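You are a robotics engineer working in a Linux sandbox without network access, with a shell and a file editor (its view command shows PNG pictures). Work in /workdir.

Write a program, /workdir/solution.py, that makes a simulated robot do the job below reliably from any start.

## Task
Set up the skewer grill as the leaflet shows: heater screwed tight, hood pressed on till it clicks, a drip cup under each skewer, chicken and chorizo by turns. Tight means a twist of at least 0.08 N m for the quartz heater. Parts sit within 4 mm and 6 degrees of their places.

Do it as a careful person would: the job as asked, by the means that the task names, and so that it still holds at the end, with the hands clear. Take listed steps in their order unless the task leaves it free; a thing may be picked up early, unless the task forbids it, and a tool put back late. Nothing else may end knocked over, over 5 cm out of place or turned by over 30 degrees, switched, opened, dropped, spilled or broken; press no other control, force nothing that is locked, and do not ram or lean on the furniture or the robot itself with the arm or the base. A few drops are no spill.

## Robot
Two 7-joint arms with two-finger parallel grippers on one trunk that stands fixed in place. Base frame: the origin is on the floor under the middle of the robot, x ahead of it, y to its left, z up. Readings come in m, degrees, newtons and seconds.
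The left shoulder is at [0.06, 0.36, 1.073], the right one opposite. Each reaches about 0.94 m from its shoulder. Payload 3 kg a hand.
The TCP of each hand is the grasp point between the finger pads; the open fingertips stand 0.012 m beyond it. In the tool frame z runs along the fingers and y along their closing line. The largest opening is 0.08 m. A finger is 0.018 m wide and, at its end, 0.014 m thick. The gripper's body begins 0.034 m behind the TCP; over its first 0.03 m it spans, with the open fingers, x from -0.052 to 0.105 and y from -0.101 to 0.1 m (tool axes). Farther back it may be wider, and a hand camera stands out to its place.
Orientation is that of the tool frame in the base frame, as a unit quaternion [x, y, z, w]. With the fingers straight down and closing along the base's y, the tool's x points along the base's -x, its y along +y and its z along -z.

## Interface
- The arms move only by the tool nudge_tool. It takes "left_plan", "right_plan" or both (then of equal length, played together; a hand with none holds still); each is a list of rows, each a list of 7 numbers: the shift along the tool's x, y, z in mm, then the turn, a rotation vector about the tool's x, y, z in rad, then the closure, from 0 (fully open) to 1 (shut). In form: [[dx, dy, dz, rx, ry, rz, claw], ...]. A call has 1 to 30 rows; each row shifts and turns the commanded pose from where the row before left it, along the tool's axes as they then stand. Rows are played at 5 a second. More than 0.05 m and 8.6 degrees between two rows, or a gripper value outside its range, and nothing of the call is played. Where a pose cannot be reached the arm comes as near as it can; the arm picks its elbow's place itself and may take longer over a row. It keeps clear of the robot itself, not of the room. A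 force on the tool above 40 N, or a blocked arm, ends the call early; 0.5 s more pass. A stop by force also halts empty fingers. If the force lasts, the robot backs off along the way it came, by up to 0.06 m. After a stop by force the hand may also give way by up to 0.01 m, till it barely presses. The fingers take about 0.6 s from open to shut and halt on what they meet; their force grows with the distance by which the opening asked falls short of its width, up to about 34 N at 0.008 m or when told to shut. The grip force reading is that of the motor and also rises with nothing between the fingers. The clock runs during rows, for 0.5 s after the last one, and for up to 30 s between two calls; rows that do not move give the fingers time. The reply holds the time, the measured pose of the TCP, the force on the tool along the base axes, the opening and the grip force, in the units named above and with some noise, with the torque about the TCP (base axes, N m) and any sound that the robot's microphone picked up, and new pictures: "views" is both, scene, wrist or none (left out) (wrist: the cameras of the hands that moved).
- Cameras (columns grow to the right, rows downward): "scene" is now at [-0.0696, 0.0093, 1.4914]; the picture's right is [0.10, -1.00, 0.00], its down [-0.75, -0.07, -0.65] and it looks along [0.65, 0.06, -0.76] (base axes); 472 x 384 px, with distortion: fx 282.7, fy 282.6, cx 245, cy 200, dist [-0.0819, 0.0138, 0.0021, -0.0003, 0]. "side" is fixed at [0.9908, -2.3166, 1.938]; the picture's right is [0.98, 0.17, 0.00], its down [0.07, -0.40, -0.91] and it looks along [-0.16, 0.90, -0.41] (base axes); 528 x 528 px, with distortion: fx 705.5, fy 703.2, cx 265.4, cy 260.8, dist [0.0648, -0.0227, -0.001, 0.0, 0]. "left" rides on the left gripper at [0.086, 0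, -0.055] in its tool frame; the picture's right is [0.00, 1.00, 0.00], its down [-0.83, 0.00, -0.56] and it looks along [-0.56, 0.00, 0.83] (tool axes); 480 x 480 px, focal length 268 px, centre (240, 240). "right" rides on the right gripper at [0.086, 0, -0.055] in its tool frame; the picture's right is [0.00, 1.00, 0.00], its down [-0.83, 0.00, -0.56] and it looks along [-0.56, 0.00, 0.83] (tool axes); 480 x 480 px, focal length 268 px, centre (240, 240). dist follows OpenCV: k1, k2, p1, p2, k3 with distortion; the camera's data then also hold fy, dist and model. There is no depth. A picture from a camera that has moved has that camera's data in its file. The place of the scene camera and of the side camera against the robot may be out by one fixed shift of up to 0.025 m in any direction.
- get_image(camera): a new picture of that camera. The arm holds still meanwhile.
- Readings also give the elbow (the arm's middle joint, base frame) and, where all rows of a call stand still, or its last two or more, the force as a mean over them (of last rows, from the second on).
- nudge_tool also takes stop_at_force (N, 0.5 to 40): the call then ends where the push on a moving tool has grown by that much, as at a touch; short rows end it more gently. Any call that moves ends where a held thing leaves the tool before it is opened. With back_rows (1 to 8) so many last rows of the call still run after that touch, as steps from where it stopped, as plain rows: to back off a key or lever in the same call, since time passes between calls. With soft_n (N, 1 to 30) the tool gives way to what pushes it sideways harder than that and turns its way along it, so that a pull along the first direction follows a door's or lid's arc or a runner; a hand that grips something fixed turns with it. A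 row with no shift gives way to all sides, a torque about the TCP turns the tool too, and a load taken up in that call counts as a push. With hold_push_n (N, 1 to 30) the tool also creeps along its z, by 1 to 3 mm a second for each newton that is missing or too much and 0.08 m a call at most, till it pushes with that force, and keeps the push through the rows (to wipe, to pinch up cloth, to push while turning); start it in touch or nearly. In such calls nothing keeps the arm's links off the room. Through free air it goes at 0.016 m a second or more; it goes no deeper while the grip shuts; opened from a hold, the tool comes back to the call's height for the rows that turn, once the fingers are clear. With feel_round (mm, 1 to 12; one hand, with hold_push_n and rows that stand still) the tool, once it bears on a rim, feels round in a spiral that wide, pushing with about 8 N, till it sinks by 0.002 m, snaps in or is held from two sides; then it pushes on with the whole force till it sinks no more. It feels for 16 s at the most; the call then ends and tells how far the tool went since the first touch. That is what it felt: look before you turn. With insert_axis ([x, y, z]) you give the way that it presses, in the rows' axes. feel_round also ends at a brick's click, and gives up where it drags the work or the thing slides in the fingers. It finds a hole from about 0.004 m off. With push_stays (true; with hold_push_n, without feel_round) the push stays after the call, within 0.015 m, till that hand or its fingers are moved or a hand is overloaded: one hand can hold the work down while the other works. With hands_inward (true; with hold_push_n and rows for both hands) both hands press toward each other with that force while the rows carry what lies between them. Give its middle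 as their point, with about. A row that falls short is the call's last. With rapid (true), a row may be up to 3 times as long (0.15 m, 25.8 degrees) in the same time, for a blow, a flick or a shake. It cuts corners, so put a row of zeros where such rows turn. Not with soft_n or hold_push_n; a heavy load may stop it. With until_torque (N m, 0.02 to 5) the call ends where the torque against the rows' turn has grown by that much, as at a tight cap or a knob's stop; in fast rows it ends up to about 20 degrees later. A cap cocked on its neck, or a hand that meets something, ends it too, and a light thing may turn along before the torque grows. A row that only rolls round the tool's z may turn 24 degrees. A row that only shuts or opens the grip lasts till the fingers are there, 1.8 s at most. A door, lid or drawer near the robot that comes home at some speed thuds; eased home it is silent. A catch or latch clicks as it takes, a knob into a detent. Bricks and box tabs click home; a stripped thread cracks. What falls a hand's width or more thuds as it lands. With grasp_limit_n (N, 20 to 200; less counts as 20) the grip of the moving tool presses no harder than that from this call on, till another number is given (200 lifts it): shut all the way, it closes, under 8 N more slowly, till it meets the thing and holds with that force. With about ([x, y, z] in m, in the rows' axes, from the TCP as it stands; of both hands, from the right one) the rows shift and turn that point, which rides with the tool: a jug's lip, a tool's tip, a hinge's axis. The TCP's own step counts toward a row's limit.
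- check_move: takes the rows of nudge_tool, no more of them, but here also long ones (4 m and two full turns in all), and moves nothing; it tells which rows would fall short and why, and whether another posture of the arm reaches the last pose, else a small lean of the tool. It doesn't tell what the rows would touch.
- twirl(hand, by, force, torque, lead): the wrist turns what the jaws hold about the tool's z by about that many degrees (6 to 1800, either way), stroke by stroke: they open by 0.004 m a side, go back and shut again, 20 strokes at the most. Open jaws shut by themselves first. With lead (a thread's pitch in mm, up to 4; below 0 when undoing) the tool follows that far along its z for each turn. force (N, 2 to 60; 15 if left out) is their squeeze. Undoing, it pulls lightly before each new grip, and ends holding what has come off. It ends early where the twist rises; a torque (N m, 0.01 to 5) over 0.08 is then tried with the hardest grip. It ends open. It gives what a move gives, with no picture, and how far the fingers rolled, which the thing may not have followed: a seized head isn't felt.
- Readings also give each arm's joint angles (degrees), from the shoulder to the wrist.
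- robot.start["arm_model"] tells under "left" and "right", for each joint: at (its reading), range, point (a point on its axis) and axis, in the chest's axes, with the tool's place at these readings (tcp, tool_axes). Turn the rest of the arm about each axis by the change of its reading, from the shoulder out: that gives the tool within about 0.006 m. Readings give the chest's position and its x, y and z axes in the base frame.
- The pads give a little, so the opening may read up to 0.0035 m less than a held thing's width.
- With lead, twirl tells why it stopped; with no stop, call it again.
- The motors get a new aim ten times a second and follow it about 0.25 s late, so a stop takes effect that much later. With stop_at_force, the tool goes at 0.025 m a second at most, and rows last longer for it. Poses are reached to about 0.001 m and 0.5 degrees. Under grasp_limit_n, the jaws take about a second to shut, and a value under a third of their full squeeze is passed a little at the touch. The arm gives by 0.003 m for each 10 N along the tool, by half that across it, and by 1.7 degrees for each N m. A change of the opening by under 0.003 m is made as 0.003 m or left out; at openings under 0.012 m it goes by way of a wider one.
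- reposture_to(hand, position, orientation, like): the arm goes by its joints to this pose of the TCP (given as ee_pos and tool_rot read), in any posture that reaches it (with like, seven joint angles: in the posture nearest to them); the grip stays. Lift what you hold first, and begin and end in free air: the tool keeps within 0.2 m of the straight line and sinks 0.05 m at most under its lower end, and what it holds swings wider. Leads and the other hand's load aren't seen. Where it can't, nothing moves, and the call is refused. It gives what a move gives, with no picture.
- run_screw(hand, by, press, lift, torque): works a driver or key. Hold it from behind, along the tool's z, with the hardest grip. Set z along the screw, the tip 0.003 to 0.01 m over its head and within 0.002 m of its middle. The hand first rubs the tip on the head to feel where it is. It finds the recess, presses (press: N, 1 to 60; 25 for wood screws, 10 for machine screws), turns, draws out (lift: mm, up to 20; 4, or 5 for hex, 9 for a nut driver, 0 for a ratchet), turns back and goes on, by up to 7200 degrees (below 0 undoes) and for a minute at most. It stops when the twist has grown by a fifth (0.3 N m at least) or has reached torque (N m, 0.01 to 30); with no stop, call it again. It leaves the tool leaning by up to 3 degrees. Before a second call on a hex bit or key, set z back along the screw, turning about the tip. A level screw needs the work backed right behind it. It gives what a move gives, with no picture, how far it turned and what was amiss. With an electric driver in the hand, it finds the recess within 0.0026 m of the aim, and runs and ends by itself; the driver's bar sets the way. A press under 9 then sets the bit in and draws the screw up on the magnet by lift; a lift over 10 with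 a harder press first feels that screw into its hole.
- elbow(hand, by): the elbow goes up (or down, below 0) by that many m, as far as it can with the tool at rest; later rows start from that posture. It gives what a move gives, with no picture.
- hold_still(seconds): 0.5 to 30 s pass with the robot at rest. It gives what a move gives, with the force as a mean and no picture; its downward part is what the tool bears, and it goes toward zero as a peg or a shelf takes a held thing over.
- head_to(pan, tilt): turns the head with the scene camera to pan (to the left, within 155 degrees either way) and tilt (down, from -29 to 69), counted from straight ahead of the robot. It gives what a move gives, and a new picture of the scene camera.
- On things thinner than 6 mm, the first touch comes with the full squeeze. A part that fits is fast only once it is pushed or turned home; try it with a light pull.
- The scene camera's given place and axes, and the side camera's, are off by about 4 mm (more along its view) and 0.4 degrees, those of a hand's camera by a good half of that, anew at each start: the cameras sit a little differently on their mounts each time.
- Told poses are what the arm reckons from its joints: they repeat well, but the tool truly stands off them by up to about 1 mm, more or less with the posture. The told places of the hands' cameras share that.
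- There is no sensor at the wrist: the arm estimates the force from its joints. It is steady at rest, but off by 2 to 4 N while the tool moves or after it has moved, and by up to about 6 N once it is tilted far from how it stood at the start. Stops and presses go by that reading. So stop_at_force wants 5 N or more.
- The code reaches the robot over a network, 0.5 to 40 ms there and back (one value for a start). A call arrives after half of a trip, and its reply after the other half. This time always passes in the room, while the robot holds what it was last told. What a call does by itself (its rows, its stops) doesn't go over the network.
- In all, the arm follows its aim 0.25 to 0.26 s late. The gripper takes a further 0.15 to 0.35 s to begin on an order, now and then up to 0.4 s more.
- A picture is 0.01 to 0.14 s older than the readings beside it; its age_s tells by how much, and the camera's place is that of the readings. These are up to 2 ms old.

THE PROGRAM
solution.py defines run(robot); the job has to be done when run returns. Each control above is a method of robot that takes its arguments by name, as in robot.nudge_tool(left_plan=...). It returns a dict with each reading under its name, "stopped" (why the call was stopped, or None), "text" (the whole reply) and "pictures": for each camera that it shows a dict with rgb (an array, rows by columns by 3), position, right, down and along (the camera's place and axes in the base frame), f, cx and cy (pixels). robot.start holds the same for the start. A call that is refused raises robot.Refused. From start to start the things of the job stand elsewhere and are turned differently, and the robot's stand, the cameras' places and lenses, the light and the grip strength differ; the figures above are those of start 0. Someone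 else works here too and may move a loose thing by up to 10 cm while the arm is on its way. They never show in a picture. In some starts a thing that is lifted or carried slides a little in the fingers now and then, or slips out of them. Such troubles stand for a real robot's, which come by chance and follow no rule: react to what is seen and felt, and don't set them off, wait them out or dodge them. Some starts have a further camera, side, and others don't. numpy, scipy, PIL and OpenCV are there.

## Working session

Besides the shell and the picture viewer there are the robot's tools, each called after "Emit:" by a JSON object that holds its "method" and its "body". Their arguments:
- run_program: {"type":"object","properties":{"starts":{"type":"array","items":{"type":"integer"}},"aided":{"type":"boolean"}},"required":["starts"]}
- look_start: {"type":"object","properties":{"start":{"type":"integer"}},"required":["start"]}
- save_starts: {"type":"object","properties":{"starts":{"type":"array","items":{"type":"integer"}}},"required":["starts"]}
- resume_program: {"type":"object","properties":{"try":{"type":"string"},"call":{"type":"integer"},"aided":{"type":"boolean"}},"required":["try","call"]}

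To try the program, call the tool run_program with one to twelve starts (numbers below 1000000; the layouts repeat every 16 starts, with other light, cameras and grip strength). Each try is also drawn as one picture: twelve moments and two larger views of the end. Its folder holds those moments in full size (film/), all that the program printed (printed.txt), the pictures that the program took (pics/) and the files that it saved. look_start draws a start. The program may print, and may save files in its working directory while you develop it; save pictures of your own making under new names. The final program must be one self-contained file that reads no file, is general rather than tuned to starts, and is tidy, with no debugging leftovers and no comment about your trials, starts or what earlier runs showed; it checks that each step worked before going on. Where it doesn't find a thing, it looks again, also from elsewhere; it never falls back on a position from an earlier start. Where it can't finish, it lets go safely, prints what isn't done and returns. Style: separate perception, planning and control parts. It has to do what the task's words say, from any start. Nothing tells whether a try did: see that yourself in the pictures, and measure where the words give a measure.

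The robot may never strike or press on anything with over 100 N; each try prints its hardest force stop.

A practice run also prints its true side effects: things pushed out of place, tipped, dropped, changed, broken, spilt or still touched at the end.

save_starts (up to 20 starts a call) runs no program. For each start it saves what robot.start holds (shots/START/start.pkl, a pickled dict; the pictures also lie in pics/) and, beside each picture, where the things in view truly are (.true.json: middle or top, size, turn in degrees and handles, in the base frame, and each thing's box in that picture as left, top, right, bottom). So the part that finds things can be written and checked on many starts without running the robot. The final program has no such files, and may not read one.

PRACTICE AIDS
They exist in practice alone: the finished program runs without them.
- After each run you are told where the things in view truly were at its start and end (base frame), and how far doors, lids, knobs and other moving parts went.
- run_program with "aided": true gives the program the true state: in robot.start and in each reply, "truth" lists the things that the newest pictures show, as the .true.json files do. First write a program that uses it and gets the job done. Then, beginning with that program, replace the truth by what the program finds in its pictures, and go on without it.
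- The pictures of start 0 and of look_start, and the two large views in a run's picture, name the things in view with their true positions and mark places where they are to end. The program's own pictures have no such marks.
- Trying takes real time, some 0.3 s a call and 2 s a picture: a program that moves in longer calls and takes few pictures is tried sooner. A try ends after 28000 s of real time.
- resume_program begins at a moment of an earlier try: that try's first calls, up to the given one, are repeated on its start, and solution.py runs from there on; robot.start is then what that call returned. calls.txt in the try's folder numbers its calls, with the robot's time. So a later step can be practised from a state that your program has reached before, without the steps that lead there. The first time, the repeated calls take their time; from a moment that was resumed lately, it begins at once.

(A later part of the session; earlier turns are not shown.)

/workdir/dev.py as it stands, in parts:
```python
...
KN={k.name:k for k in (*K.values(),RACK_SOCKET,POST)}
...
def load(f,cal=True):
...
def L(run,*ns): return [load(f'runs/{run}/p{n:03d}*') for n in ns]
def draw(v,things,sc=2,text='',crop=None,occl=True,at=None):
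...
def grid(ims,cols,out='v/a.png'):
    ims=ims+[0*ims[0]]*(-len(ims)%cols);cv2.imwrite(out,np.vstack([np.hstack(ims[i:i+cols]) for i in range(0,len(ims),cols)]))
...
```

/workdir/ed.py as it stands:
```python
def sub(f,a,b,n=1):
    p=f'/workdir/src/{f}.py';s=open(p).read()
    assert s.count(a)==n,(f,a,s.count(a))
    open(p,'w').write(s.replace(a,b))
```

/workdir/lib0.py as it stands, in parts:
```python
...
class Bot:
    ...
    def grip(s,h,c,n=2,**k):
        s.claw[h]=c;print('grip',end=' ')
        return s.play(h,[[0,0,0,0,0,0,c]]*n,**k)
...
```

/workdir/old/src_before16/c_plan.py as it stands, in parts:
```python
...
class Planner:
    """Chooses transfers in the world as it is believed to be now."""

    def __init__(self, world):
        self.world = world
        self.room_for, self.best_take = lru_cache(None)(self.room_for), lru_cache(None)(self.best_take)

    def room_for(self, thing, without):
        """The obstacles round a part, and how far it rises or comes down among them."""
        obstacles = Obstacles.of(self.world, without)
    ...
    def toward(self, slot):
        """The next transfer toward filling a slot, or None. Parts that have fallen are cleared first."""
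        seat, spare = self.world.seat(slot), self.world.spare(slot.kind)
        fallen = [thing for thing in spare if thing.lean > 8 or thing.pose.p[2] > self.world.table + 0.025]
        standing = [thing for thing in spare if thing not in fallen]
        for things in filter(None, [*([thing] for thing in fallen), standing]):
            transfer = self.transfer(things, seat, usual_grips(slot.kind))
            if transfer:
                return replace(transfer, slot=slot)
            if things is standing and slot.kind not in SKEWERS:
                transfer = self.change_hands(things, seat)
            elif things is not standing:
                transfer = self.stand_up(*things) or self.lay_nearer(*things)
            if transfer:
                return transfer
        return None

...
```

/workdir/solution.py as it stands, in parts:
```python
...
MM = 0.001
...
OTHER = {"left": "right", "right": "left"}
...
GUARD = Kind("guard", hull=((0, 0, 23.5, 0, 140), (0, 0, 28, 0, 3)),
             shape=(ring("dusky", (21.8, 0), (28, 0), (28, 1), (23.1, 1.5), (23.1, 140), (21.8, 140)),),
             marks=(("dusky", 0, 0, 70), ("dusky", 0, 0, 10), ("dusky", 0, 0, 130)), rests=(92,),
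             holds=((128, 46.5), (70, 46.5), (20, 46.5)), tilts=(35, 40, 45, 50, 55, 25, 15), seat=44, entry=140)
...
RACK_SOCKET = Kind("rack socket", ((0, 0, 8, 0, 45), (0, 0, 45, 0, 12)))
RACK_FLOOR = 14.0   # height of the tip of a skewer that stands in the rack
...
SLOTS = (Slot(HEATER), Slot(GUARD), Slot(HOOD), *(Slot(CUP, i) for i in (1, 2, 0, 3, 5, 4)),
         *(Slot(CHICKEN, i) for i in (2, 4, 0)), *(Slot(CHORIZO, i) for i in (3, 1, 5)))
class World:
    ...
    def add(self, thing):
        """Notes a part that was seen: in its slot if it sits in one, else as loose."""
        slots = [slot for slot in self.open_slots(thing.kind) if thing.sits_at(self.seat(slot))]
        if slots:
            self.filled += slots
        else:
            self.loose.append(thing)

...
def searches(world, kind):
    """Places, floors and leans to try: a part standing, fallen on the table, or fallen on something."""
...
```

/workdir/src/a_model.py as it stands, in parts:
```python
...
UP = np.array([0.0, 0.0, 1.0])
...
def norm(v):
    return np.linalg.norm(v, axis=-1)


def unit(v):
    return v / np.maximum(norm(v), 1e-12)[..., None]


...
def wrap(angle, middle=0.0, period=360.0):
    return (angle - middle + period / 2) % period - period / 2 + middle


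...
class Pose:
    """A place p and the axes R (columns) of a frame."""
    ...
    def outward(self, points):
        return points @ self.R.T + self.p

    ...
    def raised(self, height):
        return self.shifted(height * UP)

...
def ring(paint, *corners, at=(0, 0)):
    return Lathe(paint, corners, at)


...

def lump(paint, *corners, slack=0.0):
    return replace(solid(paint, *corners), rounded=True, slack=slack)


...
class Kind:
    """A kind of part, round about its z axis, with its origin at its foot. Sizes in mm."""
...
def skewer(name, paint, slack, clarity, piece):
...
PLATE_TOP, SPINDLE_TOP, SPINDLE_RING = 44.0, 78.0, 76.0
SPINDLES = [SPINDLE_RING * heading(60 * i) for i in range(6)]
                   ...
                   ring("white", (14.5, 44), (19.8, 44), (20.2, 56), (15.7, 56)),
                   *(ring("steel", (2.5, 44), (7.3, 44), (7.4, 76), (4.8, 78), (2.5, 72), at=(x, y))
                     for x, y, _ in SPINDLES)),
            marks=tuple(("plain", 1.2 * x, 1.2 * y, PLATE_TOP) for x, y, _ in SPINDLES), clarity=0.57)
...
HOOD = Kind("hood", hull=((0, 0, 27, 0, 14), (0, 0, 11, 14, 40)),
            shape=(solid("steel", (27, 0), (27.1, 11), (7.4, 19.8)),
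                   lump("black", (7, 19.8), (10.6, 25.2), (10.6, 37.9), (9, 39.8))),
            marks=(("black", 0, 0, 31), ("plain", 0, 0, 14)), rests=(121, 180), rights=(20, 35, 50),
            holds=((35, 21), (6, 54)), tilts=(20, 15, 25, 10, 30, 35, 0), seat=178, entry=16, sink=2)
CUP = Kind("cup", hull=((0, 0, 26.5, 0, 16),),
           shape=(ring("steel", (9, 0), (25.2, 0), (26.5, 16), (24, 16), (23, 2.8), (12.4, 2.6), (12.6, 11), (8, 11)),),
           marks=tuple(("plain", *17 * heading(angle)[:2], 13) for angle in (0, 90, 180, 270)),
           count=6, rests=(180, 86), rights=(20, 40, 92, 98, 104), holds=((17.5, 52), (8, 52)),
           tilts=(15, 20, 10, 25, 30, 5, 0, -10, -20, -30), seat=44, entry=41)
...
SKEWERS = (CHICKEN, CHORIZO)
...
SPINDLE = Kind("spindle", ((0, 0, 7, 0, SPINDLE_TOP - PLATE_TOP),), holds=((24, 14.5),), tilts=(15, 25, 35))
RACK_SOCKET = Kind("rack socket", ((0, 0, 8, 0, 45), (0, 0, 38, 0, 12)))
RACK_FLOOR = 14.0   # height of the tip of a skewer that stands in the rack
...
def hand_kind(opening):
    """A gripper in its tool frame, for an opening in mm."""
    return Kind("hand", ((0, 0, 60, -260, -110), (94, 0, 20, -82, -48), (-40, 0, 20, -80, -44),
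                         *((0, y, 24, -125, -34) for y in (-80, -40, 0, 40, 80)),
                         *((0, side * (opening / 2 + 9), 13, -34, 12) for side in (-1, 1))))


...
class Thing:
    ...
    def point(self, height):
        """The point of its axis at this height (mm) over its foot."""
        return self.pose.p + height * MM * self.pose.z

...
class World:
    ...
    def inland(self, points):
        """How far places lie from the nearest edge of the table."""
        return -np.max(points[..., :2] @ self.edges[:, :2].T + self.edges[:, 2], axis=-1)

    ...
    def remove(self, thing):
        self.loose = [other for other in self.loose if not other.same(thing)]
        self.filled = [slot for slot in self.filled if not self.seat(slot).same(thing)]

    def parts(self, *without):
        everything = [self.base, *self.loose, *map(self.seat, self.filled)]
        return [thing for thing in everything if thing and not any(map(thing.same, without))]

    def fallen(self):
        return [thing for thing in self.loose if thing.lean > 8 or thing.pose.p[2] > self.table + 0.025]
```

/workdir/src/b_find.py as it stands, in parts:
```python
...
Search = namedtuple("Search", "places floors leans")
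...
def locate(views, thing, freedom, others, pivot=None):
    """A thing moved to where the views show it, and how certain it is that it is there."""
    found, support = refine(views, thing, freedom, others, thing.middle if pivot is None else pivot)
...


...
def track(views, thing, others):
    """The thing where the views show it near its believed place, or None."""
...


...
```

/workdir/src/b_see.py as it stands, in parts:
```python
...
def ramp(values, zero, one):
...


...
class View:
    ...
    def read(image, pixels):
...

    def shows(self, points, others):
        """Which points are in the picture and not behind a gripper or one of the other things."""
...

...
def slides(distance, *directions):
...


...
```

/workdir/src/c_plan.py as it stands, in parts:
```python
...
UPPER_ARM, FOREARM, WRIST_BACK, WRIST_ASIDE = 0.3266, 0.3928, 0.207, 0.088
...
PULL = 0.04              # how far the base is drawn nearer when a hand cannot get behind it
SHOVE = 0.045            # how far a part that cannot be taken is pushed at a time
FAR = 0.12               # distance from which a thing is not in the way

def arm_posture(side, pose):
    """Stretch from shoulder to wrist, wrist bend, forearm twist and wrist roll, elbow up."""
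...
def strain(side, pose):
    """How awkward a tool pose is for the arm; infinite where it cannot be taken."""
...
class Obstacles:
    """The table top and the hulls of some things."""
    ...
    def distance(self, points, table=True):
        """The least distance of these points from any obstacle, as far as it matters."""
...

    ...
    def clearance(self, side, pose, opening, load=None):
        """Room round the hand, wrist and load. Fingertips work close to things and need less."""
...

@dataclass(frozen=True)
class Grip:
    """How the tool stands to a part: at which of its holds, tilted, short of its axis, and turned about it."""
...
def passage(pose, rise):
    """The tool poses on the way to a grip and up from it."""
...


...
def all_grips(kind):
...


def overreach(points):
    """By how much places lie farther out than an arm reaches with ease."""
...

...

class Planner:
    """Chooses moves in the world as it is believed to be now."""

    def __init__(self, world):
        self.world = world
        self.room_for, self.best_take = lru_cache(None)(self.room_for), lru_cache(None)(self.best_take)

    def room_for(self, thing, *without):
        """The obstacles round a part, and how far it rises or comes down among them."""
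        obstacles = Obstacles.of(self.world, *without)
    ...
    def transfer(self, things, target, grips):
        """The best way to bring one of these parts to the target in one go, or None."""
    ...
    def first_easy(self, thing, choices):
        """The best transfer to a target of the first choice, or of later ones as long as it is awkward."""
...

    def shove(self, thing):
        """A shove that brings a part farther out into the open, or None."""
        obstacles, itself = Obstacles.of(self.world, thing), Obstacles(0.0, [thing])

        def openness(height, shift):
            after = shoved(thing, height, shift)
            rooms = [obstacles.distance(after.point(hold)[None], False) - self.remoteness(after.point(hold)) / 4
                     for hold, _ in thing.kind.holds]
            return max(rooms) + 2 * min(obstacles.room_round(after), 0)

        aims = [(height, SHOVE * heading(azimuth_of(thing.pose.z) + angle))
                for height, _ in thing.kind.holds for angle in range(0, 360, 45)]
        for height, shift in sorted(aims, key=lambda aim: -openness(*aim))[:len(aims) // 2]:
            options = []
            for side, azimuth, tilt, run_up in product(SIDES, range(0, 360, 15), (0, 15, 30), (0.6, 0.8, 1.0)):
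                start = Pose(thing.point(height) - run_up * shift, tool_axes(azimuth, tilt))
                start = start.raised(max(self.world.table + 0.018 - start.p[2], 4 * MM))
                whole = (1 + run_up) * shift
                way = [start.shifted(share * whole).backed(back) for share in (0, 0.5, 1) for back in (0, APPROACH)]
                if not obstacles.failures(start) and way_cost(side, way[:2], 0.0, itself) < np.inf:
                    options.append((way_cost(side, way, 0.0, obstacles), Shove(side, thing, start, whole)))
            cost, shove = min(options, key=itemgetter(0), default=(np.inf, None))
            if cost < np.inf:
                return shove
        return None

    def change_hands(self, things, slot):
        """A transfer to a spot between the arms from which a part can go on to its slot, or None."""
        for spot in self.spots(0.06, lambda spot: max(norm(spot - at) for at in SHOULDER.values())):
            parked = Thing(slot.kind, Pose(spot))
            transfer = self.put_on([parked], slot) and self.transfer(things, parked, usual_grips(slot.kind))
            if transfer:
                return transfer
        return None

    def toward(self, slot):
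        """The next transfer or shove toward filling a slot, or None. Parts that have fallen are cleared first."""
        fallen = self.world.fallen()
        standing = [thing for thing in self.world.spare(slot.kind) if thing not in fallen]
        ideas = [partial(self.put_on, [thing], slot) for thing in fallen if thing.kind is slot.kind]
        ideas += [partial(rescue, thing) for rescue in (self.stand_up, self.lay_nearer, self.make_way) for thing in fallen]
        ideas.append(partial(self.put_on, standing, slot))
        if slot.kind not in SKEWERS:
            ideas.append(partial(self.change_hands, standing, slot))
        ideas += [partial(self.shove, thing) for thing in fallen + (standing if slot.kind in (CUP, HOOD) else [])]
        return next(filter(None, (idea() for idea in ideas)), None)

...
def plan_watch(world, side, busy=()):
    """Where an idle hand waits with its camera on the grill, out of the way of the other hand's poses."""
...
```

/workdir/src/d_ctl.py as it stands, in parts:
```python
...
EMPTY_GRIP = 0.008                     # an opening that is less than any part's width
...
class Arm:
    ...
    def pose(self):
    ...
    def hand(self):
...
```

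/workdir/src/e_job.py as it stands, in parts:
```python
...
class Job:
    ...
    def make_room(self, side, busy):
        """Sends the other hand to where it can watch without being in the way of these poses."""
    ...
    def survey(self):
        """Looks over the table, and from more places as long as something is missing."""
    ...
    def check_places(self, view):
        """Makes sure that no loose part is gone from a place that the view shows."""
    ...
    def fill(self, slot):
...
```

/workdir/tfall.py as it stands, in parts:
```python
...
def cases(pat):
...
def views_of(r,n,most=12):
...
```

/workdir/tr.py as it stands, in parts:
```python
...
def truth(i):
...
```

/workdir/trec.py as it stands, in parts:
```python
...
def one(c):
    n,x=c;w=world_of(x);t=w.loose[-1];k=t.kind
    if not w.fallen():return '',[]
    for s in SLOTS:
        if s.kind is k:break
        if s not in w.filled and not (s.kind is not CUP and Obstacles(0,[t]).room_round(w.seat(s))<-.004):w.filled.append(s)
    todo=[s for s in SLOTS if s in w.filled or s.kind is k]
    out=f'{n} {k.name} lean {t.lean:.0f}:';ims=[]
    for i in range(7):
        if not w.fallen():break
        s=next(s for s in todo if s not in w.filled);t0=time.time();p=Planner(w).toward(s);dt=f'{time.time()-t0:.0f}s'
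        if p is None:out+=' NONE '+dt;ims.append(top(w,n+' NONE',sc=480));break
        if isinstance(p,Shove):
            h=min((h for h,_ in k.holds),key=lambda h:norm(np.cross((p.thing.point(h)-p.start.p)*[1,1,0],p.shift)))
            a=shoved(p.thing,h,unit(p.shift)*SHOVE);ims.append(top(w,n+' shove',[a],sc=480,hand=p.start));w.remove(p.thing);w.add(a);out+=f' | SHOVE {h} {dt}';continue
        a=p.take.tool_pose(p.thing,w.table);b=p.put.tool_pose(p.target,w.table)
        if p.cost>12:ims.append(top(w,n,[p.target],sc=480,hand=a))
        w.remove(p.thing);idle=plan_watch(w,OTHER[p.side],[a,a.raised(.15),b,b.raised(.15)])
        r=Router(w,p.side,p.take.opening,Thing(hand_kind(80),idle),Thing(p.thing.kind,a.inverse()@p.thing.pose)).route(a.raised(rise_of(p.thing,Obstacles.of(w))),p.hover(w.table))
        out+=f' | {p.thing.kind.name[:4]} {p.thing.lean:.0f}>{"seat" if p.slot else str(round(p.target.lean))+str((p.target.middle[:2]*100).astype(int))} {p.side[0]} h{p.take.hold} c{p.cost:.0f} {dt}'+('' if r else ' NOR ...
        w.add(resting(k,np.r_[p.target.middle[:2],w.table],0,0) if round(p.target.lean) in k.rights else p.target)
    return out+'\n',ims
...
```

```bash
cd /workdir && cat > t.py <<'EOF'
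from dev import *
S=Kind('s',((0,0,8,0,45),),(ring('steel',(2.5,10),(7.3,10),(7.4,42),(4.8,44),(2.5,38)),))
vs=L('015_start14',145,149,150,141,143,144)
T=[Thing(S,Pose(np.array([x,y,.74]))) for x in (.755,.825) for y in (-.32,)]
grid([draw(v,T,3,crop=260,occl=False) for v in vs],3)
C=pickle.load(open('cases.pkl','rb'));E=np.array([s[1][:2] for n,x in C for s in x['sockets']]);E=(wrap(E,np.array([.755,-.25]),.07)-[.755,-.25])/MM
print(E.mean(0),E.std(0),abs(E).max(0))
EOF
python t.py
```

```text
[ 0.95 -1.99] [2.41 1.53] [5.77 7.15]
```

View /workdir/v/a.png

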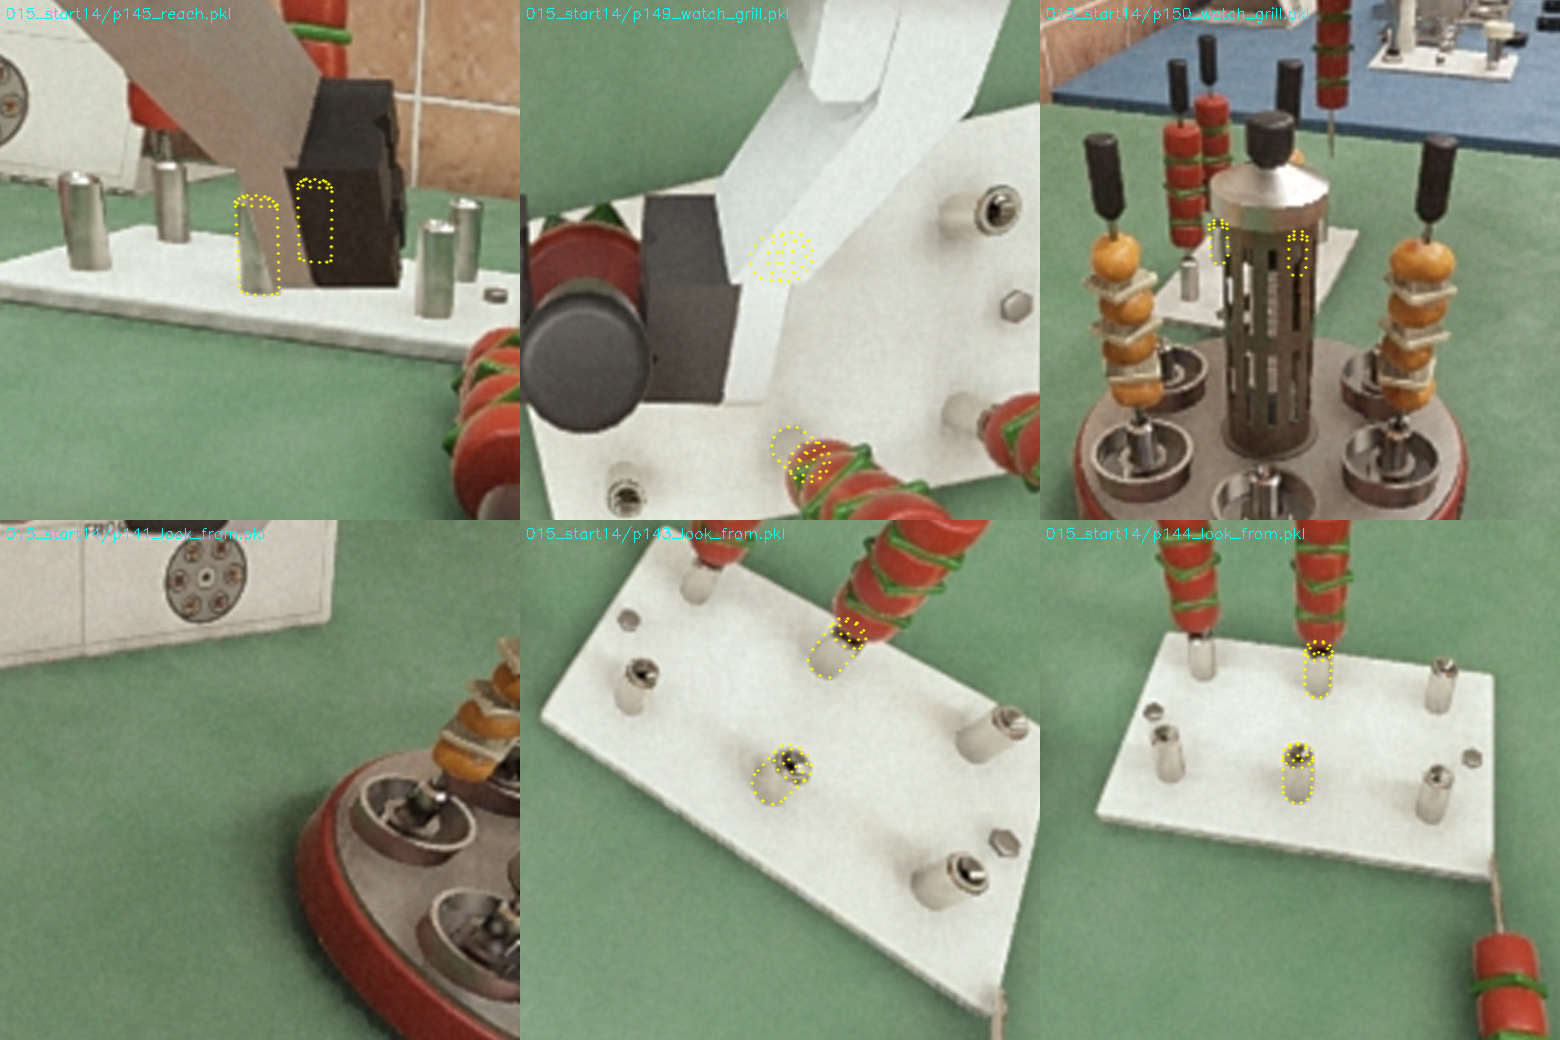

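```bash
cd /workdir && cat > t.py <<'EOF'
from ed import sub
sub('a_model','''RACK_SOCKET = Kind("rack socket", ((0, 0, 8, 0, 45), (0, 0, 38, 0, 12)))''','''RACK_SOCKET = Kind("rack socket", ((0, 0, 8, 0, 45), (0, 0, 38, 0, 11)), shape=(socket(10),), clarity=0.6)''')
sub('a_model','''*(ring("steel", (2.5, 44), (7.3, 44), (7.4, 76), (4.8, 78), (2.5, 72), at=(x, y))
                     for x, y, _ in SPINDLES)),''','''*(socket(PLATE_TOP, at=(x, y)) for x, y, _ in SPINDLES)),''')
sub('a_model','''def lump(paint,''','''def socket(foot, at=(0, 0)):
    """The steel tube that takes the tip of a skewer."""
    return ring("steel", (2.5, foot), (7.3, foot), (7.4, foot + 32), (4.8, foot + 34), (2.5, foot + 28), at=at)


def lump(paint,''')
s=open('src/a_model.py').read().replace('def socket(','def tube(').replace('(socket(','(tube(');open('src/a_model.py','w').write(s)
s=open('src/c_plan.py').read()
a=s.index('@dataclass(frozen=True)\nclass Shove');b=s.index('class Planner:');s=s[:a]+s[b:]
a=s.index('    def shove(self');b=s.index('    def change_hands');s=s[:a]+s[b:]
s=s.replace('SHOVE = 0.045            # how far a part that cannot be taken is pushed at a time\n','')
s=s.replace('''        ideas += [partial(self.shove, thing) for thing in fallen + (standing if slot.kind in (CUP, HOOD) else [])]\n''','').replace('transfer or shove toward','transfer toward').replace('Chooses moves in','Chooses transfers in')
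open('src/c_plan.py','w').write(s)
EOF
python t.py; cat > t2.py <<'EOF'
from tfall import *
def one(c):
    r,n,k=c
    if KN[k] not in SKEWERS:return ''
    vs=views_of(r,n,6);w=vs[0].w;out=f'{r} p{n}'
    for s in w.sockets:
        f,c=locate(vs,s,slides(3*MM,*I3[:2])+slides(MM,UP),w.parts());occ=any(norm((t.pose.p-s.pose.p)[:2])<.02 for t in w.loose)
        e=lambda s:((wrap(s.pose.p[:2],np.array([.755,-.25]),.07)-[.755,-.25])/MM)
        out+=f' | {"o" if occ else " "}{c:.2f} {e(f)[0]:4.1f} {e(f)[1]:4.1f}'
    return out+'\n'
with Pool(2) as p:print(''.join(p.map(one,list(cases('015'))[::2])))
EOF
python t2.py
```

```text
015_start12 p143 |  0.82  0.5  1.3 |  0.65  0.9 -2.6 |  0.97  0.3 -0.9 | o0.74  1.4 -1.2 | o0.88  1.3  1.1 | o0.95  0.8 -2.6
015_start15 p184 |  0.86 -3.0  0.6 | o1.01 -0.7 -4.1 | o0.90 -1.0 -2.3 |  0.65 -2.7 -0.2 |  0.72 -2.2 -1.5 |  0.81 -0.5 -3.0
015_start16 p136 | o0.93  0.3 -3.4 | o0.86 -0.9 -1.6 |  0.68 -1.9  0.8 | o0.00  3.0 -3.2 | o0.00  0.7 -2.9 | o0.87  0.8 -4.1
015_start16 p191 |  0.68 -2.3  0.9 |  0.76 -1.3 -1.6 |  0.76 -0.5 -3.1 | o0.80  0.4 -2.0 |  0.69 -1.7 -0.1 | o0.80 -0.1 -3.6
015_start18 p175 |  0.82 -0.9  0.9 | o0.74  0.5 -3.5 | o0.69  0.0 -1.6 | o0.80 -0.1  0.3 |  0.75 -0.4 -1.0 |  0.77  0.2 -2.9
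015_start19 p101 | o0.72  0.5 -2.0 | o0.00  1.1  0.8 | o0.00  1.9 -0.7 |  0.92 -1.1  2.3 | o1.00 -0.8  0.1 | o1.16 -0.1 -1.7
015_start4 p146 |  0.80  0.6  2.0 | o0.95  1.6 -1.9 |  0.65  0.6  0.1 | o0.43  2.6  0.1 | o0.65  1.1  2.1 | o1.00  2.2 -1.8
015_start4 p170 |  0.69  0.7  2.2 |  0.85  0.6 -1.6 |  0.57  0.4 -0.1 | o0.86  2.0  0.3 |  0.75  1.4  2.2 | o0.92  1.4 -1.5
015_start9 p187 |  0.87 -1.5 -0.4 |  0.75 -1.4  1.6 | o0.70 -0.7 -2.6 | o0.93 -0.8  1.4 | o0.65  0.4 -1.0 |  0.89 -1.1 -2.6
015_start9 p222 |  0.80 -1.3 -0.8 |  0.75 -1.1  1.2 |  0.87 -1.1 -2.7 |  0.67 -0.7  1.2 | o0.87 -0.0 -1.0 |  0.72 -0.5 -2.9
```

```bash
cd /workdir && python - <<'EOF'
from tr import truth
for i in (0,2,7):
  for t in truth(i):
    if 'skewer' in t['name'] or 'rack' in t['name']:print(i,t['name'],t['centre'],t.get('tilt'),t['foot_top_z'],t['size'])
EOF
cat > t2.py <<'EOF'
from tfall import *
def one(c):
    r,n,k=c
    if KN[k] not in SKEWERS:return ''
    vs=views_of(r,n,12);w=vs[0].w;out=f'{r} p{n} v{len(vs)}'
    for s in sorted(w.sockets,key=lambda s:s.pose.p[0]*5+s.pose.p[1]):
        f,c=locate(vs,s,slides(3*MM,*I3[:2])+slides(6*MM,UP),w.parts());occ=any(norm((t.pose.p-s.pose.p)[:2])<.02 for t in w.loose)
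        e=(f.point(40)-[.755,-.32,.78])/MM
        out+=f' | {"o" if occ else " "}{c:.2f} {e[0]:4.1f} {e[1]:4.1f} {e[2]:4.1f}'
    return out+'\n'
with Pool(2) as p:print(''.join(p.map(one,list(cases('015'))[1::3])))
EOF
python t2.py
```

```text
0 chicken skewer [0.755, -0.251, 0.84] 1 [0.754, 0.926] [0.028, 0.027, 0.172]
0 chicken skewer [0.754, -0.322, 0.84] 1 [0.754, 0.926] [0.028, 0.027, 0.172]
0 chicken skewer [0.755, -0.39, 0.84] 1 [0.754, 0.926] [0.028, 0.027, 0.172]
0 chorizo skewer [0.824, -0.251, 0.84] 1 [0.754, 0.926] [0.028, 0.027, 0.172]
0 chorizo skewer [0.826, -0.319, 0.84] 1 [0.754, 0.926] [0.028, 0.027, 0.172]
0 chorizo skewer [0.823, -0.389, 0.84] 1 [0.754, 0.926] [0.028, 0.027, 0.172]
2 chicken skewer [0.755, -0.25, 0.84] 1 [0.754, 0.926] [0.028, 0.027, 0.172]
2 chicken skewer [0.754, -0.321, 0.84] 1 [0.754, 0.926] [0.028, 0.027, 0.172]
2 chicken skewer [0.755, -0.39, 0.84] 1 [0.754, 0.926] [0.028, 0.027, 0.172]
2 chorizo skewer [0.824, -0.251, 0.84] 1 [0.754, 0.926] [0.028, 0.027, 0.172]
2 chorizo skewer [0.826, -0.319, 0.84] 1 [0.754, 0.926] [0.028, 0.027, 0.172]
2 chorizo skewer [0.823, -0.389, 0.84] 1 [0.754, 0.926] [0.028, 0.027, 0.172]
7 chicken skewer [0.755, -0.251, 0.84] 1 [0.754, 0.926] [0.028, 0.027, 0.172]
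7 chicken skewer [0.754, -0.322, 0.84] 1 [0.754, 0.926] [0.028, 0.027, 0.172]
7 chicken skewer [0.755, -0.39, 0.84] 1 [0.754, 0.926] [0.028, 0.027, 0.172]
7 chorizo skewer [0.824, -0.251, 0.84] 1 [0.754, 0.926] [0.028, 0.027, 0.172]
7 chorizo skewer [0.826, -0.319, 0.84] 1 [0.754, 0.926] [0.028, 0.027, 0.172]
7 chorizo skewer [0.823, -0.389, 0.84] 1 [0.754, 0.926] [0.028, 0.027, 0.172]
015_start12 p143 v6 |  0.82  0.3 -68.7 -0.3 |  0.98  0.1 -0.8 -0.4 |  0.66  1.2 67.3 -1.4 | o0.93 71.6 -69.0 -1.3 | o0.72 71.8 -1.3 -1.7 | o0.95 70.7 67.4 -0.5
015_start14 p138 v6 |  0.88 -0.7 -68.8 -0.9 |  0.88 -0.3 -0.9 -1.2 |  0.86  0.3 67.4 -1.3 |  0.69 69.9 -69.1 -0.7 | o0.86 71.1 -1.1 -1.8 | o0.91 70.3 67.2 -0.8
015_start15 p217 v12 |  0.81 -3.8 -68.8  1.7 |  0.80 -2.6 -1.3  0.3 |  0.82 -1.8 66.5 -1.0 |  0.74 66.0 -69.1  2.7 |  0.82 67.6 -1.9  0.5 |  0.78 68.2 65.9 -0.4
015_start16 p136 v12 |  0.68 -2.2 -69.4 -0.0 | o0.80 -1.7 -1.4  0.3 | o0.90 -0.0 66.6 -1.3 | o0.77 70.2 -70.6 -2.0 | o0.00 73.0 -3.2 -0.1 | o0.86 70.4 65.9 -1.5
015_start16 p219 v12 |  0.69 -1.8 -70.0 -1.4 |  0.68 -1.3 -1.7 -1.7 |  0.70 -0.3 67.0 -2.3 |  0.64 68.7 -70.5 -1.0 |  0.71 69.0 -2.0 -0.4 |  0.63 69.4 66.0 -0.8
015_start18 p200 v12 |  0.79 -0.9 -68.9 -0.5 |  0.80 -0.5 -1.0 -1.3 |  0.81 -0.2 67.1 -1.4 |  0.78 69.5 -69.2 -0.8 | o0.97 69.8 -1.2 -0.4 | o0.86 69.9 66.7 -0.7
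015_start19 p101 v9 |  0.92 -0.8 -67.9 -1.7 | o0.96 -0.7  0.2 -1.3 | o1.08 -0.3 68.3 -1.7 | o0.00 71.1 -69.2 -0.8 | o0.00 71.9 -0.7 -0.8 | o0.56 70.3 67.5 -1.9
015_start4 p122 v12 |  0.85  1.9 -68.8 -3.1 | o0.87  1.3 -0.2 -1.7 | o0.89  1.8 68.2 -2.3 | o0.89 72.6 -68.4 -2.4 | o0.59 73.8 -1.2 -4.6 | o0.81 72.4 68.7 -1.9
015_start4 p170 v6 |  0.75  1.4 -68.2 -1.9 |  0.57  1.0 -0.3 -1.7 |  0.86  1.3 68.4 -2.0 |  0.77 72.3 -68.3 -1.9 | o0.86 72.4  0.3 -1.2 | o0.94 71.5 68.5 -0.8
015_start9 p187 v9 |  0.82 -0.9 -68.8 -0.5 |  0.83 -0.9 -0.7 -0.9 |  0.86 -0.3 67.3 -1.7 | o0.98 69.7 -68.9 -0.6 | o0.70 69.9 -0.9 -0.7 | o0.78 69.0 67.3  0.2
```

```bash
cd /workdir && cat > t.py <<'EOF'
from ed import sub
sub('b_find','''    for thing in world.loose:
        foot = np.r_[thing.point(15)[:2], world.table]
        in_rack = thing.kind in SKEWERS and thing.lean < 8 and thing.pose.p[2] < world.table + 2 * RACK_FLOOR * MM
        if in_rack:
            world.sockets = [socket for socket in world.sockets if norm(socket.pose.p - foot) > 0.02]
            world.sockets.append(Thing(RACK_SOCKET, Pose(foot)))
    chart_table''','''    chart_rack(views, world)
    chart_table''')
sub('b_find','''def chart_table(views, world):''','''def chart_rack(views, world):
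    """Notes a socket under each skewer that stands in the rack, and measures all sockets anew."""
    for thing in world.loose:
        if thing.kind in SKEWERS and thing not in world.fallen():
            foot = np.r_[thing.point(15)[:2], world.table]
            world.sockets = [socket for socket in world.sockets if norm(socket.pose.p - foot) > 0.02]
            world.sockets.append(Thing(RACK_SOCKET, Pose(foot)))
    world.sockets = [track(views, socket, world.parts()) or socket for socket in world.sockets]


def chart_table(views, world):''')
sub('b_find','for step in (0.004, 0.006))','for step in ((0.006, 0.01) if kind is GUARD else (0.004, 0.006)))')
sub('b_find','''        searches.append(Search(near, floors, range(0, 181, 12)))''','''        searches.append(Search(near, floors, range(0, 181, 12 if kind.length > 60 else 18)))''')
sub('c_plan','''    def first_easy(self, thing, choices):
        """The best transfer to a target of the first choice, or of later ones as long as it is awkward."""
        best = None
        for targets in choices:
            transfers = [best, *(self.transfer([thing], target, all_grips(thing.kind)) for target in targets)]''','''    def first_easy(self, thing, choices):
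        """The best transfer to a target of the first choice, or of later ones as long as it is awkward.

        A skewer only goes into the rack with a grip in which the hand's camera sees its tip.
        """
        best = None
        grips = [(cost, grip) for cost, grip in all_grips(thing.kind) if grip.tilt > 0 or thing.kind not in SKEWERS]
        for targets in choices:
            transfers = [best, *(self.transfer([thing], target, grips) for target in targets)]''')
sub('c_plan','''            + (max(abs(roll + 45) - 120, 0) / 20) ** 2)''','''            + (max(abs(roll + 45) - 120, 0) / 20) ** 2 + (max(20 - bend, 0) / 30) ** 2)''')
sub('c_plan','''        wrist, forearm, *_ = arm_posture(side, pose)
        across = unit(np.cross(UP, forearm))
        links = np.array([wrist - back * forearm + out * across
                          for back in (0, 0.06, 0.12) for out in (-0.06, 0, 0.06)])
        return min(self.distance(pose.outward(rest)), 3 * self.distance(pose.outward(tips) + 4 * MM * UP),
                   self.distance(links) - 0.055)''','''        return min(self.distance(pose.outward(rest)), 3 * self.distance(pose.outward(tips) + 4 * MM * UP),
                   self.distance(wrist_points(side, pose)) - WRIST_RADIUS)''')
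sub('c_plan','''@lru_cache(maxsize=None)
def part_points''','''def wrist_points(side, pose):
    """Middles of balls that enclose the wrist and the front of the forearm."""
    wrist, forearm, *_ = arm_posture(side, pose)
    across = unit(np.cross(UP, forearm))
    return np.array([wrist - back * forearm + out * across for back in (0, 0.06, 0.12) for out in (-0.06, 0, 0.06)])


@lru_cache(maxsize=None)
def part_points''')
sub('c_plan','UPPER_ARM, FOREARM, WRIST_BACK, WRIST_ASIDE = 0.3266, 0.3928, 0.207, 0.088','UPPER_ARM, FOREARM, WRIST_BACK, WRIST_ASIDE, WRIST_RADIUS = 0.3266, 0.3928, 0.207, 0.088, 0.055')
sub('c_plan','''        hand = Obstacles(0.0, [Thing(hand_kind(80), pose)])
        if strain(side, pose) < np.inf and all(hand.clearance(OTHER[side], at, 0.08) > 0.05 for at in busy):
            break''','''        hand, wrist = Obstacles(0.0, [Thing(hand_kind(80), pose)]), wrist_points(side, pose)[:, None]
        rooms = [min(hand.clearance(OTHER[side], at, 0.08),
                     norm(wrist - wrist_points(OTHER[side], at)).min() - 2 * WRIST_RADIUS) for at in busy]
        if strain(side, pose) < np.inf and min(rooms) > 0.05:
            break''')
sub('c_plan','def plan_watch(world, side, busy=()):','def plan_watch(world, side, busy):')
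sub('c_plan','''            exposure = 1 + 20 * overreach(places) + 6 * ramp(self.world.inland(places), 0.06 + height, 0)''',
'''            landings = places + self.load.kind.length / 2 * MM * unit((places[-1] - places[0]) * [1, 1, 0.2])
            exposure = 1 + 20 * overreach(landings) + 10 * ramp(self.world.inland(landings), 0.06 + height, 0)''')
sub('d_ctl','''EMPTY_GRIP = 0.008                     # an opening that is less than any part's width
''','')
sub('d_ctl','''        try:
            self.reply = control(**arguments)''','''        opening = self.opening
        try:
            self.reply = control(**arguments)''')
sub('d_ctl','self.opening < EMPTY_GRIP','self.opening < opening - 6 * MM')
sub('d_ctl','''        """Whether the shoulder joints have wound against each other."""
        return abs(self.reply[f"{self.side}_joint angles"][2]) > 70''','''        """Whether the joints of the shoulder or of the wrist have wound against each other."""
        angles = self.reply[f"{self.side}_joint angles"]
        return abs(angles[2]) > 70 or abs(angles[4]) > 110''')
sub('e_job','TRIES = 6 ','TRIES = 8 ')
sub('e_job','''        self.make_room(arm.side, [take, take.raised(0.15), put, put.raised(0.15)])''','''        self.make_room(arm.side, passage(take, 0.15) + passage(put, 0.15))''')
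sub('e_job','''        world.loose.remove(transfer.thing)
''','''        world.remove(transfer.thing)
''')
sub('e_job','''        if seen:
            world.add(seen)
            for view in views:
                self.check_places(view)
        else:
            world.lost_at = transfer.target.middle
            self.survey()
''','''        in_order = seen and not world.fallen()
        if seen:
            world.add(seen)
        else:
            world.lost_at = transfer.target.middle
        if in_order:
            self.check_places(views)
        else:
            self.survey()
''')
sub('e_job','''    def check_places(self, view):
        """Makes sure that no loose part is gone from a place that the view shows."""
        for thing in self.world.loose:''','''    def check_places(self, views):
        """Makes sure that no loose part is gone from a place that the views show."""
        for view, thing in product(views, self.world.loose):''')
sub('e_job','self.check_places(views[0])','self.check_places(views)')
sub('e_job','''    def fill(self, slot):
        for _ in range(8):
            if slot in self.world.filled:
                return
''','''    def fill(self, last):
        """Fills a slot, and any earlier one that has to be emptied meanwhile."""
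        for _ in range(12):
            slot = next((slot for slot in SLOTS[:SLOTS.index(last) + 1] if slot not in self.world.filled), None)
            if slot is None:
                return
''')
EOF
python t.py; sed -i 's/if isinstance(p,Shove)/if 0/' trec.py; time python trec.py chicken chorizo cup | cut -c1-170;  python tplan.py 0 8 | cut -c1-230
```

```text
013_start2 p178 chorizo lean 93: | chor 93>0[ 82 -25] r h2 c6 4s
014_start6 p132 chicken lean 91: | chic 91>90[ 61 -27] r h3 c9 10s | chic 90>0[ 75 -25] r h2 c9 4s
015_start12 p60 cup lean 11: | cup 11>0[73 38] l h0 c2 7s
015_start12 p124 chicken lean 73: | chic 1>seat r h0 c0 12s | chic 2>seat r h0 c0 12s NONE 12s
015_start12 p143 chicken lean 93: | chic 93>seat r h0 c3 0s
015_start14 p138 chorizo lean 89: | chor 89>90[ 70 -54] r h0 c0 10s | chor 90>seat r h0 c8 0s
015_start15 p184 chorizo lean 90: | chor 90>90[ 67 -51] r h3 c14 19s | chor 90>seat r h0 c8 0s
015_start15 p217 chorizo lean 76: | chor 76>90[70 20] r h0 c18 18s | chor 90>seat r h0 c5 1s
015_start16 p136 chicken lean 102: | chic 102>seat l h0 c4 0s
015_start16 p161 chicken lean 106: | chic 106>seat l h0 c5 0s
015_start16 p191 chorizo lean 86: | chic 0>0[ 75 -32] r h0 c0 20s | chor 86>0[ 82 -39] r h0 c17 7s
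015_start16 p219 chorizo lean 91: NONE 6s
015_start18 p74 cup lean 0: | cup 0>40[70 23] l h0 c11 17s
015_start18 p156 chicken lean 112: | chic 112>90[ 67 -51] r h3 c7 27s | chic 90>seat r h0 c15 0s
015_start18 p175 chicken lean 18: | chic 18>seat l h0 c0 0s NONE 19s
015_start18 p200 chorizo lean 91: | chor 91>seat l h0 c8 1s
015_start19 p56 cup lean 28: | cup 28>seat l h0 c8 8s
015_start19 p101 chicken lean 29: | chic 29>65[ 61 -24] r h2 c13 32s | chic 65>seat r h0 c2 2s
015_start19 p120 chicken lean 91: | chic 91>seat l h0 c4 0s
015_start4 p122 chicken lean 83: | chic 83>seat l h0 c11 0s
015_start4 p162 chicken lean 93: | chic 93>90[ 61 -24] r h0 c9 27s | chic 90>seat r h0 c6 0s
015_start4 p170 chorizo lean 100: | chor 100>90[ 67 -51] r h0 c0 15s | chor 90>seat r h0 c8 1s
015_start4 p194 chorizo lean 89: | chor 89>seat l h0 c8 1s
015_start9 p171 chicken lean 90: | chic 90>seat r h0 c4 1s
015_start9 p187 chicken lean 97: NONE 105s
015_start9 p198 chorizo lean 90: | chor 90>seat l h0 c5 1s
015_start9 p222 chorizo lean 91: | chor 1>seat r h0 c0 9s NONE 8s

== 0 [ 0.71 -0.05  0.74]
  heater                    1.6 left  hold 0 tilt 45 short 0.0 early 0.0 az 0 306 0.6s 1.8s [91 10 87] [80  9 90] [73  3 96] [71 -5 95]
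  guard                     3.4 left  hold 0 tilt 45 short 0.0 early 0.0 az 348 306 0.5s 2.3s [95 16 88] [93 14 89] [82  9 91] [ 77  -1 106] [ 71  -5 108]
  hood                      0.0 left  hold 0 tilt 20 short 0.0 early 0.0 az 0 330 0.1s 2.2s [88 36 79] [73 28 81] [67 13 85] [73  8 95] [ 71  -5 100]
  cup on spindle 2          3.3 right hold 0 tilt 20 short 0.0 early 0.016 az 48 108 9.6s 2.6s [59 23 77] [67 17 82] [76 11 96] [79 -2 97] [78 -7 91] [78 -8 87]
  cup on spindle 3          3.6 left  hold 0 tilt 20 short 0.0 early 0.016 az 330 264 12.7s 3.1s [82 23 77] [71 17 80] [68 14 80] [74  8 83] [77  0 87]
  cup on spindle 1          2.7 right hold 0 tilt 25 short 0.0 early 0.0 az 336 84 14.4s 3.7s [66 14 77] [62 11 78] [51 -4 78] [ 62 -10  86] [ 68 -12  86] [ 72 -12  87]
  cup on spindle 4          1.8 left  hold 0 tilt 20 short 0.0 early 0.0 az 318 282 6.0s 2.2s [70 23 77] [68 21 78] [67 13 78] [67  8 84] [70  3 87]
  cup on spindle 6          2.1 left  hold 0 tilt 20 short 0.0 early 0.0 az 300 30 6.3s 3.4s [80 14 77] [66 13 80] [66 10 82] [60 -2 87] [65 -9 85] [65 -9 87]
  cup on spindle 5          1.7 left  hold 0 tilt 20 short 0.0 early 0.0 az 318 336 4.1s 2.4s [68 31 77] [66 22 78] [65 14 78] [66  8 83] [64 -2 87]
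  chicken on spindle 3      0.1 right hold 0 tilt 15 short 0.0 early 0.0 az 12 12 0.3s 3.2s [ 76 -39  96] [ 76 -34 111] [ 77 -32 111] [ 79 -24 107] [ 78 -17 103] [ 77   0 101]
  chicken on spindle 5      0.0 right hold 0 tilt 15 short 0.0 early 0.0 az 6 30 0.2s 3.2s [ 75 -32  96] [ 70 -30  92] [ 65 -18  92] [ 66 -17  98] [ 64  -2 101]
  chicken on spindle 1      0.0 right hold 0 tilt 15 short 0.0 early 0.0 az 6 18 0.1s 1.9s [ 76 -25  96] [ 72 -12 101]
  chorizo on spindle 4      0.1 right hold 0 tilt 15 short 0.0 early 0.0 az 6 60 0.5s 4.8s [ 82 -39  96] [ 75 -37  96] [ 65 -23  93] [ 67  -4 113] [ 69   0 108] [ 70   3 101]
  chorizo on spindle 2      0.1 right hold 0 tilt 15 short 0.0 early 0.0 az 12 12 0.2s 3.2s [ 83 -32  96] [ 88 -28  93] [ 88 -24  92] [ 84 -17  92] [ 78  -8 101]
  chorizo on spindle 6      0.0 right hold 0 tilt 15 short 0.0 early 0.0 az 6 24 0.1s 3.8s [ 82 -25  96] [ 74 -24  97] [ 67 -29  92] [ 64 -18  94] [ 65 -10  99] [ 65  -9 101]
== 8 [ 0.74 -0.07  0.74]
  heater                    0.5 left  hold 0 tilt 30 short 0.0 early 0.0 az 324 330 0.4s 2.4s [89 12 87] [74  5 95] [73  2 96] [74 -7 95]
  guard                     0.5 left  hold 0 tilt 35 short 0.0 early 0.0 az 354 330 0.3s 2.2s [87 23 88] [75 20 94] [70 11 96] [ 74  -4 108] [ 74  -7 108]
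  hood                      0.0 left  hold 0 tilt 20 short 0.0 early 0.0 az 0 330 0.1s 2.3s [81 39 79] [73 36 82] [66  8 81] [75 -1 97] [ 74  -7 100]
  cup on spindle 2          6.2 right hold 0 tilt 20 short 0.0 early 0.016 az 42 108 9.3s 4.4s [61 14 77] [58  0 82] [ 60 -16  84] [ 77 -16  96] [80 -9 89] [ 81 -10  87]
  cup on spindle 3          4.9 left  hold 0 tilt 25 short 0.0 early 0.008 az 324 276 8.4s 1.8s [79 21 77] [74 16 80] [71 11 81] [77  2 85] [79 -2 87]
  cup on spindle 1          5.8 right hold 0 tilt 15 short 0.0 early 0.0 az 42 66 5.8s 2.3s [70 17 77] [67 14 78] [55  4 78] [ 66 -14  90] [ 73 -16  87] [ 75 -15  87]
  cup on spindle 4          1.4 left  hold 0 tilt 20 short 0.0 early 0.0 az 6 288 3.1s 2.0s [80 31 77] [73 27 78] [65  9 78] [65  6 82] [72  0 87]
  cup on spindle 6          2.1 left  hold 0 tilt 25 short 0.0 early 0.0 az 312 24 3.5s 2.3s [81 13 77] [77 13 78] [68 10 83] [65 -7 87] [ 67 -11  85] [ 68 -12  87]
  cup on spindle 5          1.5 left  hold 0 tilt 20 short 0.0 early 0.0 az 330 342 2.6s 1.6s [71 35 77] [67 18 79] [63 12 78] [67 -1 86] [67 -5 87]
  chicken on spindle 3      0.0 right hold 0 tilt 15 short 0.0 early 0.0 az 12 12 0.2s 3.6s [ 76 -39  96] [ 78 -35 106] [ 79 -25 107] [ 78 -17 103] [80 -8 99] [ 79  -2 101]
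  chicken on spindle 5      0.0 right hold 0 tilt 15 short 0.0 early 0.0 az 6 30 0.2s 4.0s [ 75 -32  96] [ 70 -31  93] [ 62 -17  92] [ 62 -15  95] [ 67  -5 101]
  chicken on spindle 1      0.0 right hold 0 tilt 15 short 0.0 early 0.0 az 6 24 0.1s 1.7s [ 76 -25  96] [ 76 -21  94] [ 74 -20  97] [ 75 -15 101]
  chorizo on spindle 4      0.1 right hold 0 tilt 15 short 0.0 early 0.0 az 6 0 0.5s 4.6s [ 82 -39  96] [ 71 -34  95] [ 67 -16  98] [ 69  -7 111] [ 70  -4 109] [ 72   0 101]
  chorizo on spindle 2      0.0 right hold 0 tilt 15 short 0.0 early 0.0 az 12 18 0.2s 3.6s [ 83 -32  96] [ 80 -31  94] [ 76 -26  97] [ 76 -23  96] [ 80 -19  96] [ 81 -10 101]
  chorizo on spindle 6      0.0 right hold 0 tilt 15 short 0.0 early 0.0 az 6 24 0.1s 3.2s [ 82 -25  96] [ 75 -29  95] [ 71 -27  93] [ 68 -22  94] [ 68 -13  99] [ 68 -12 101]

real	5m10.989s
user	9m6.072s
sys	0m0.136s
```

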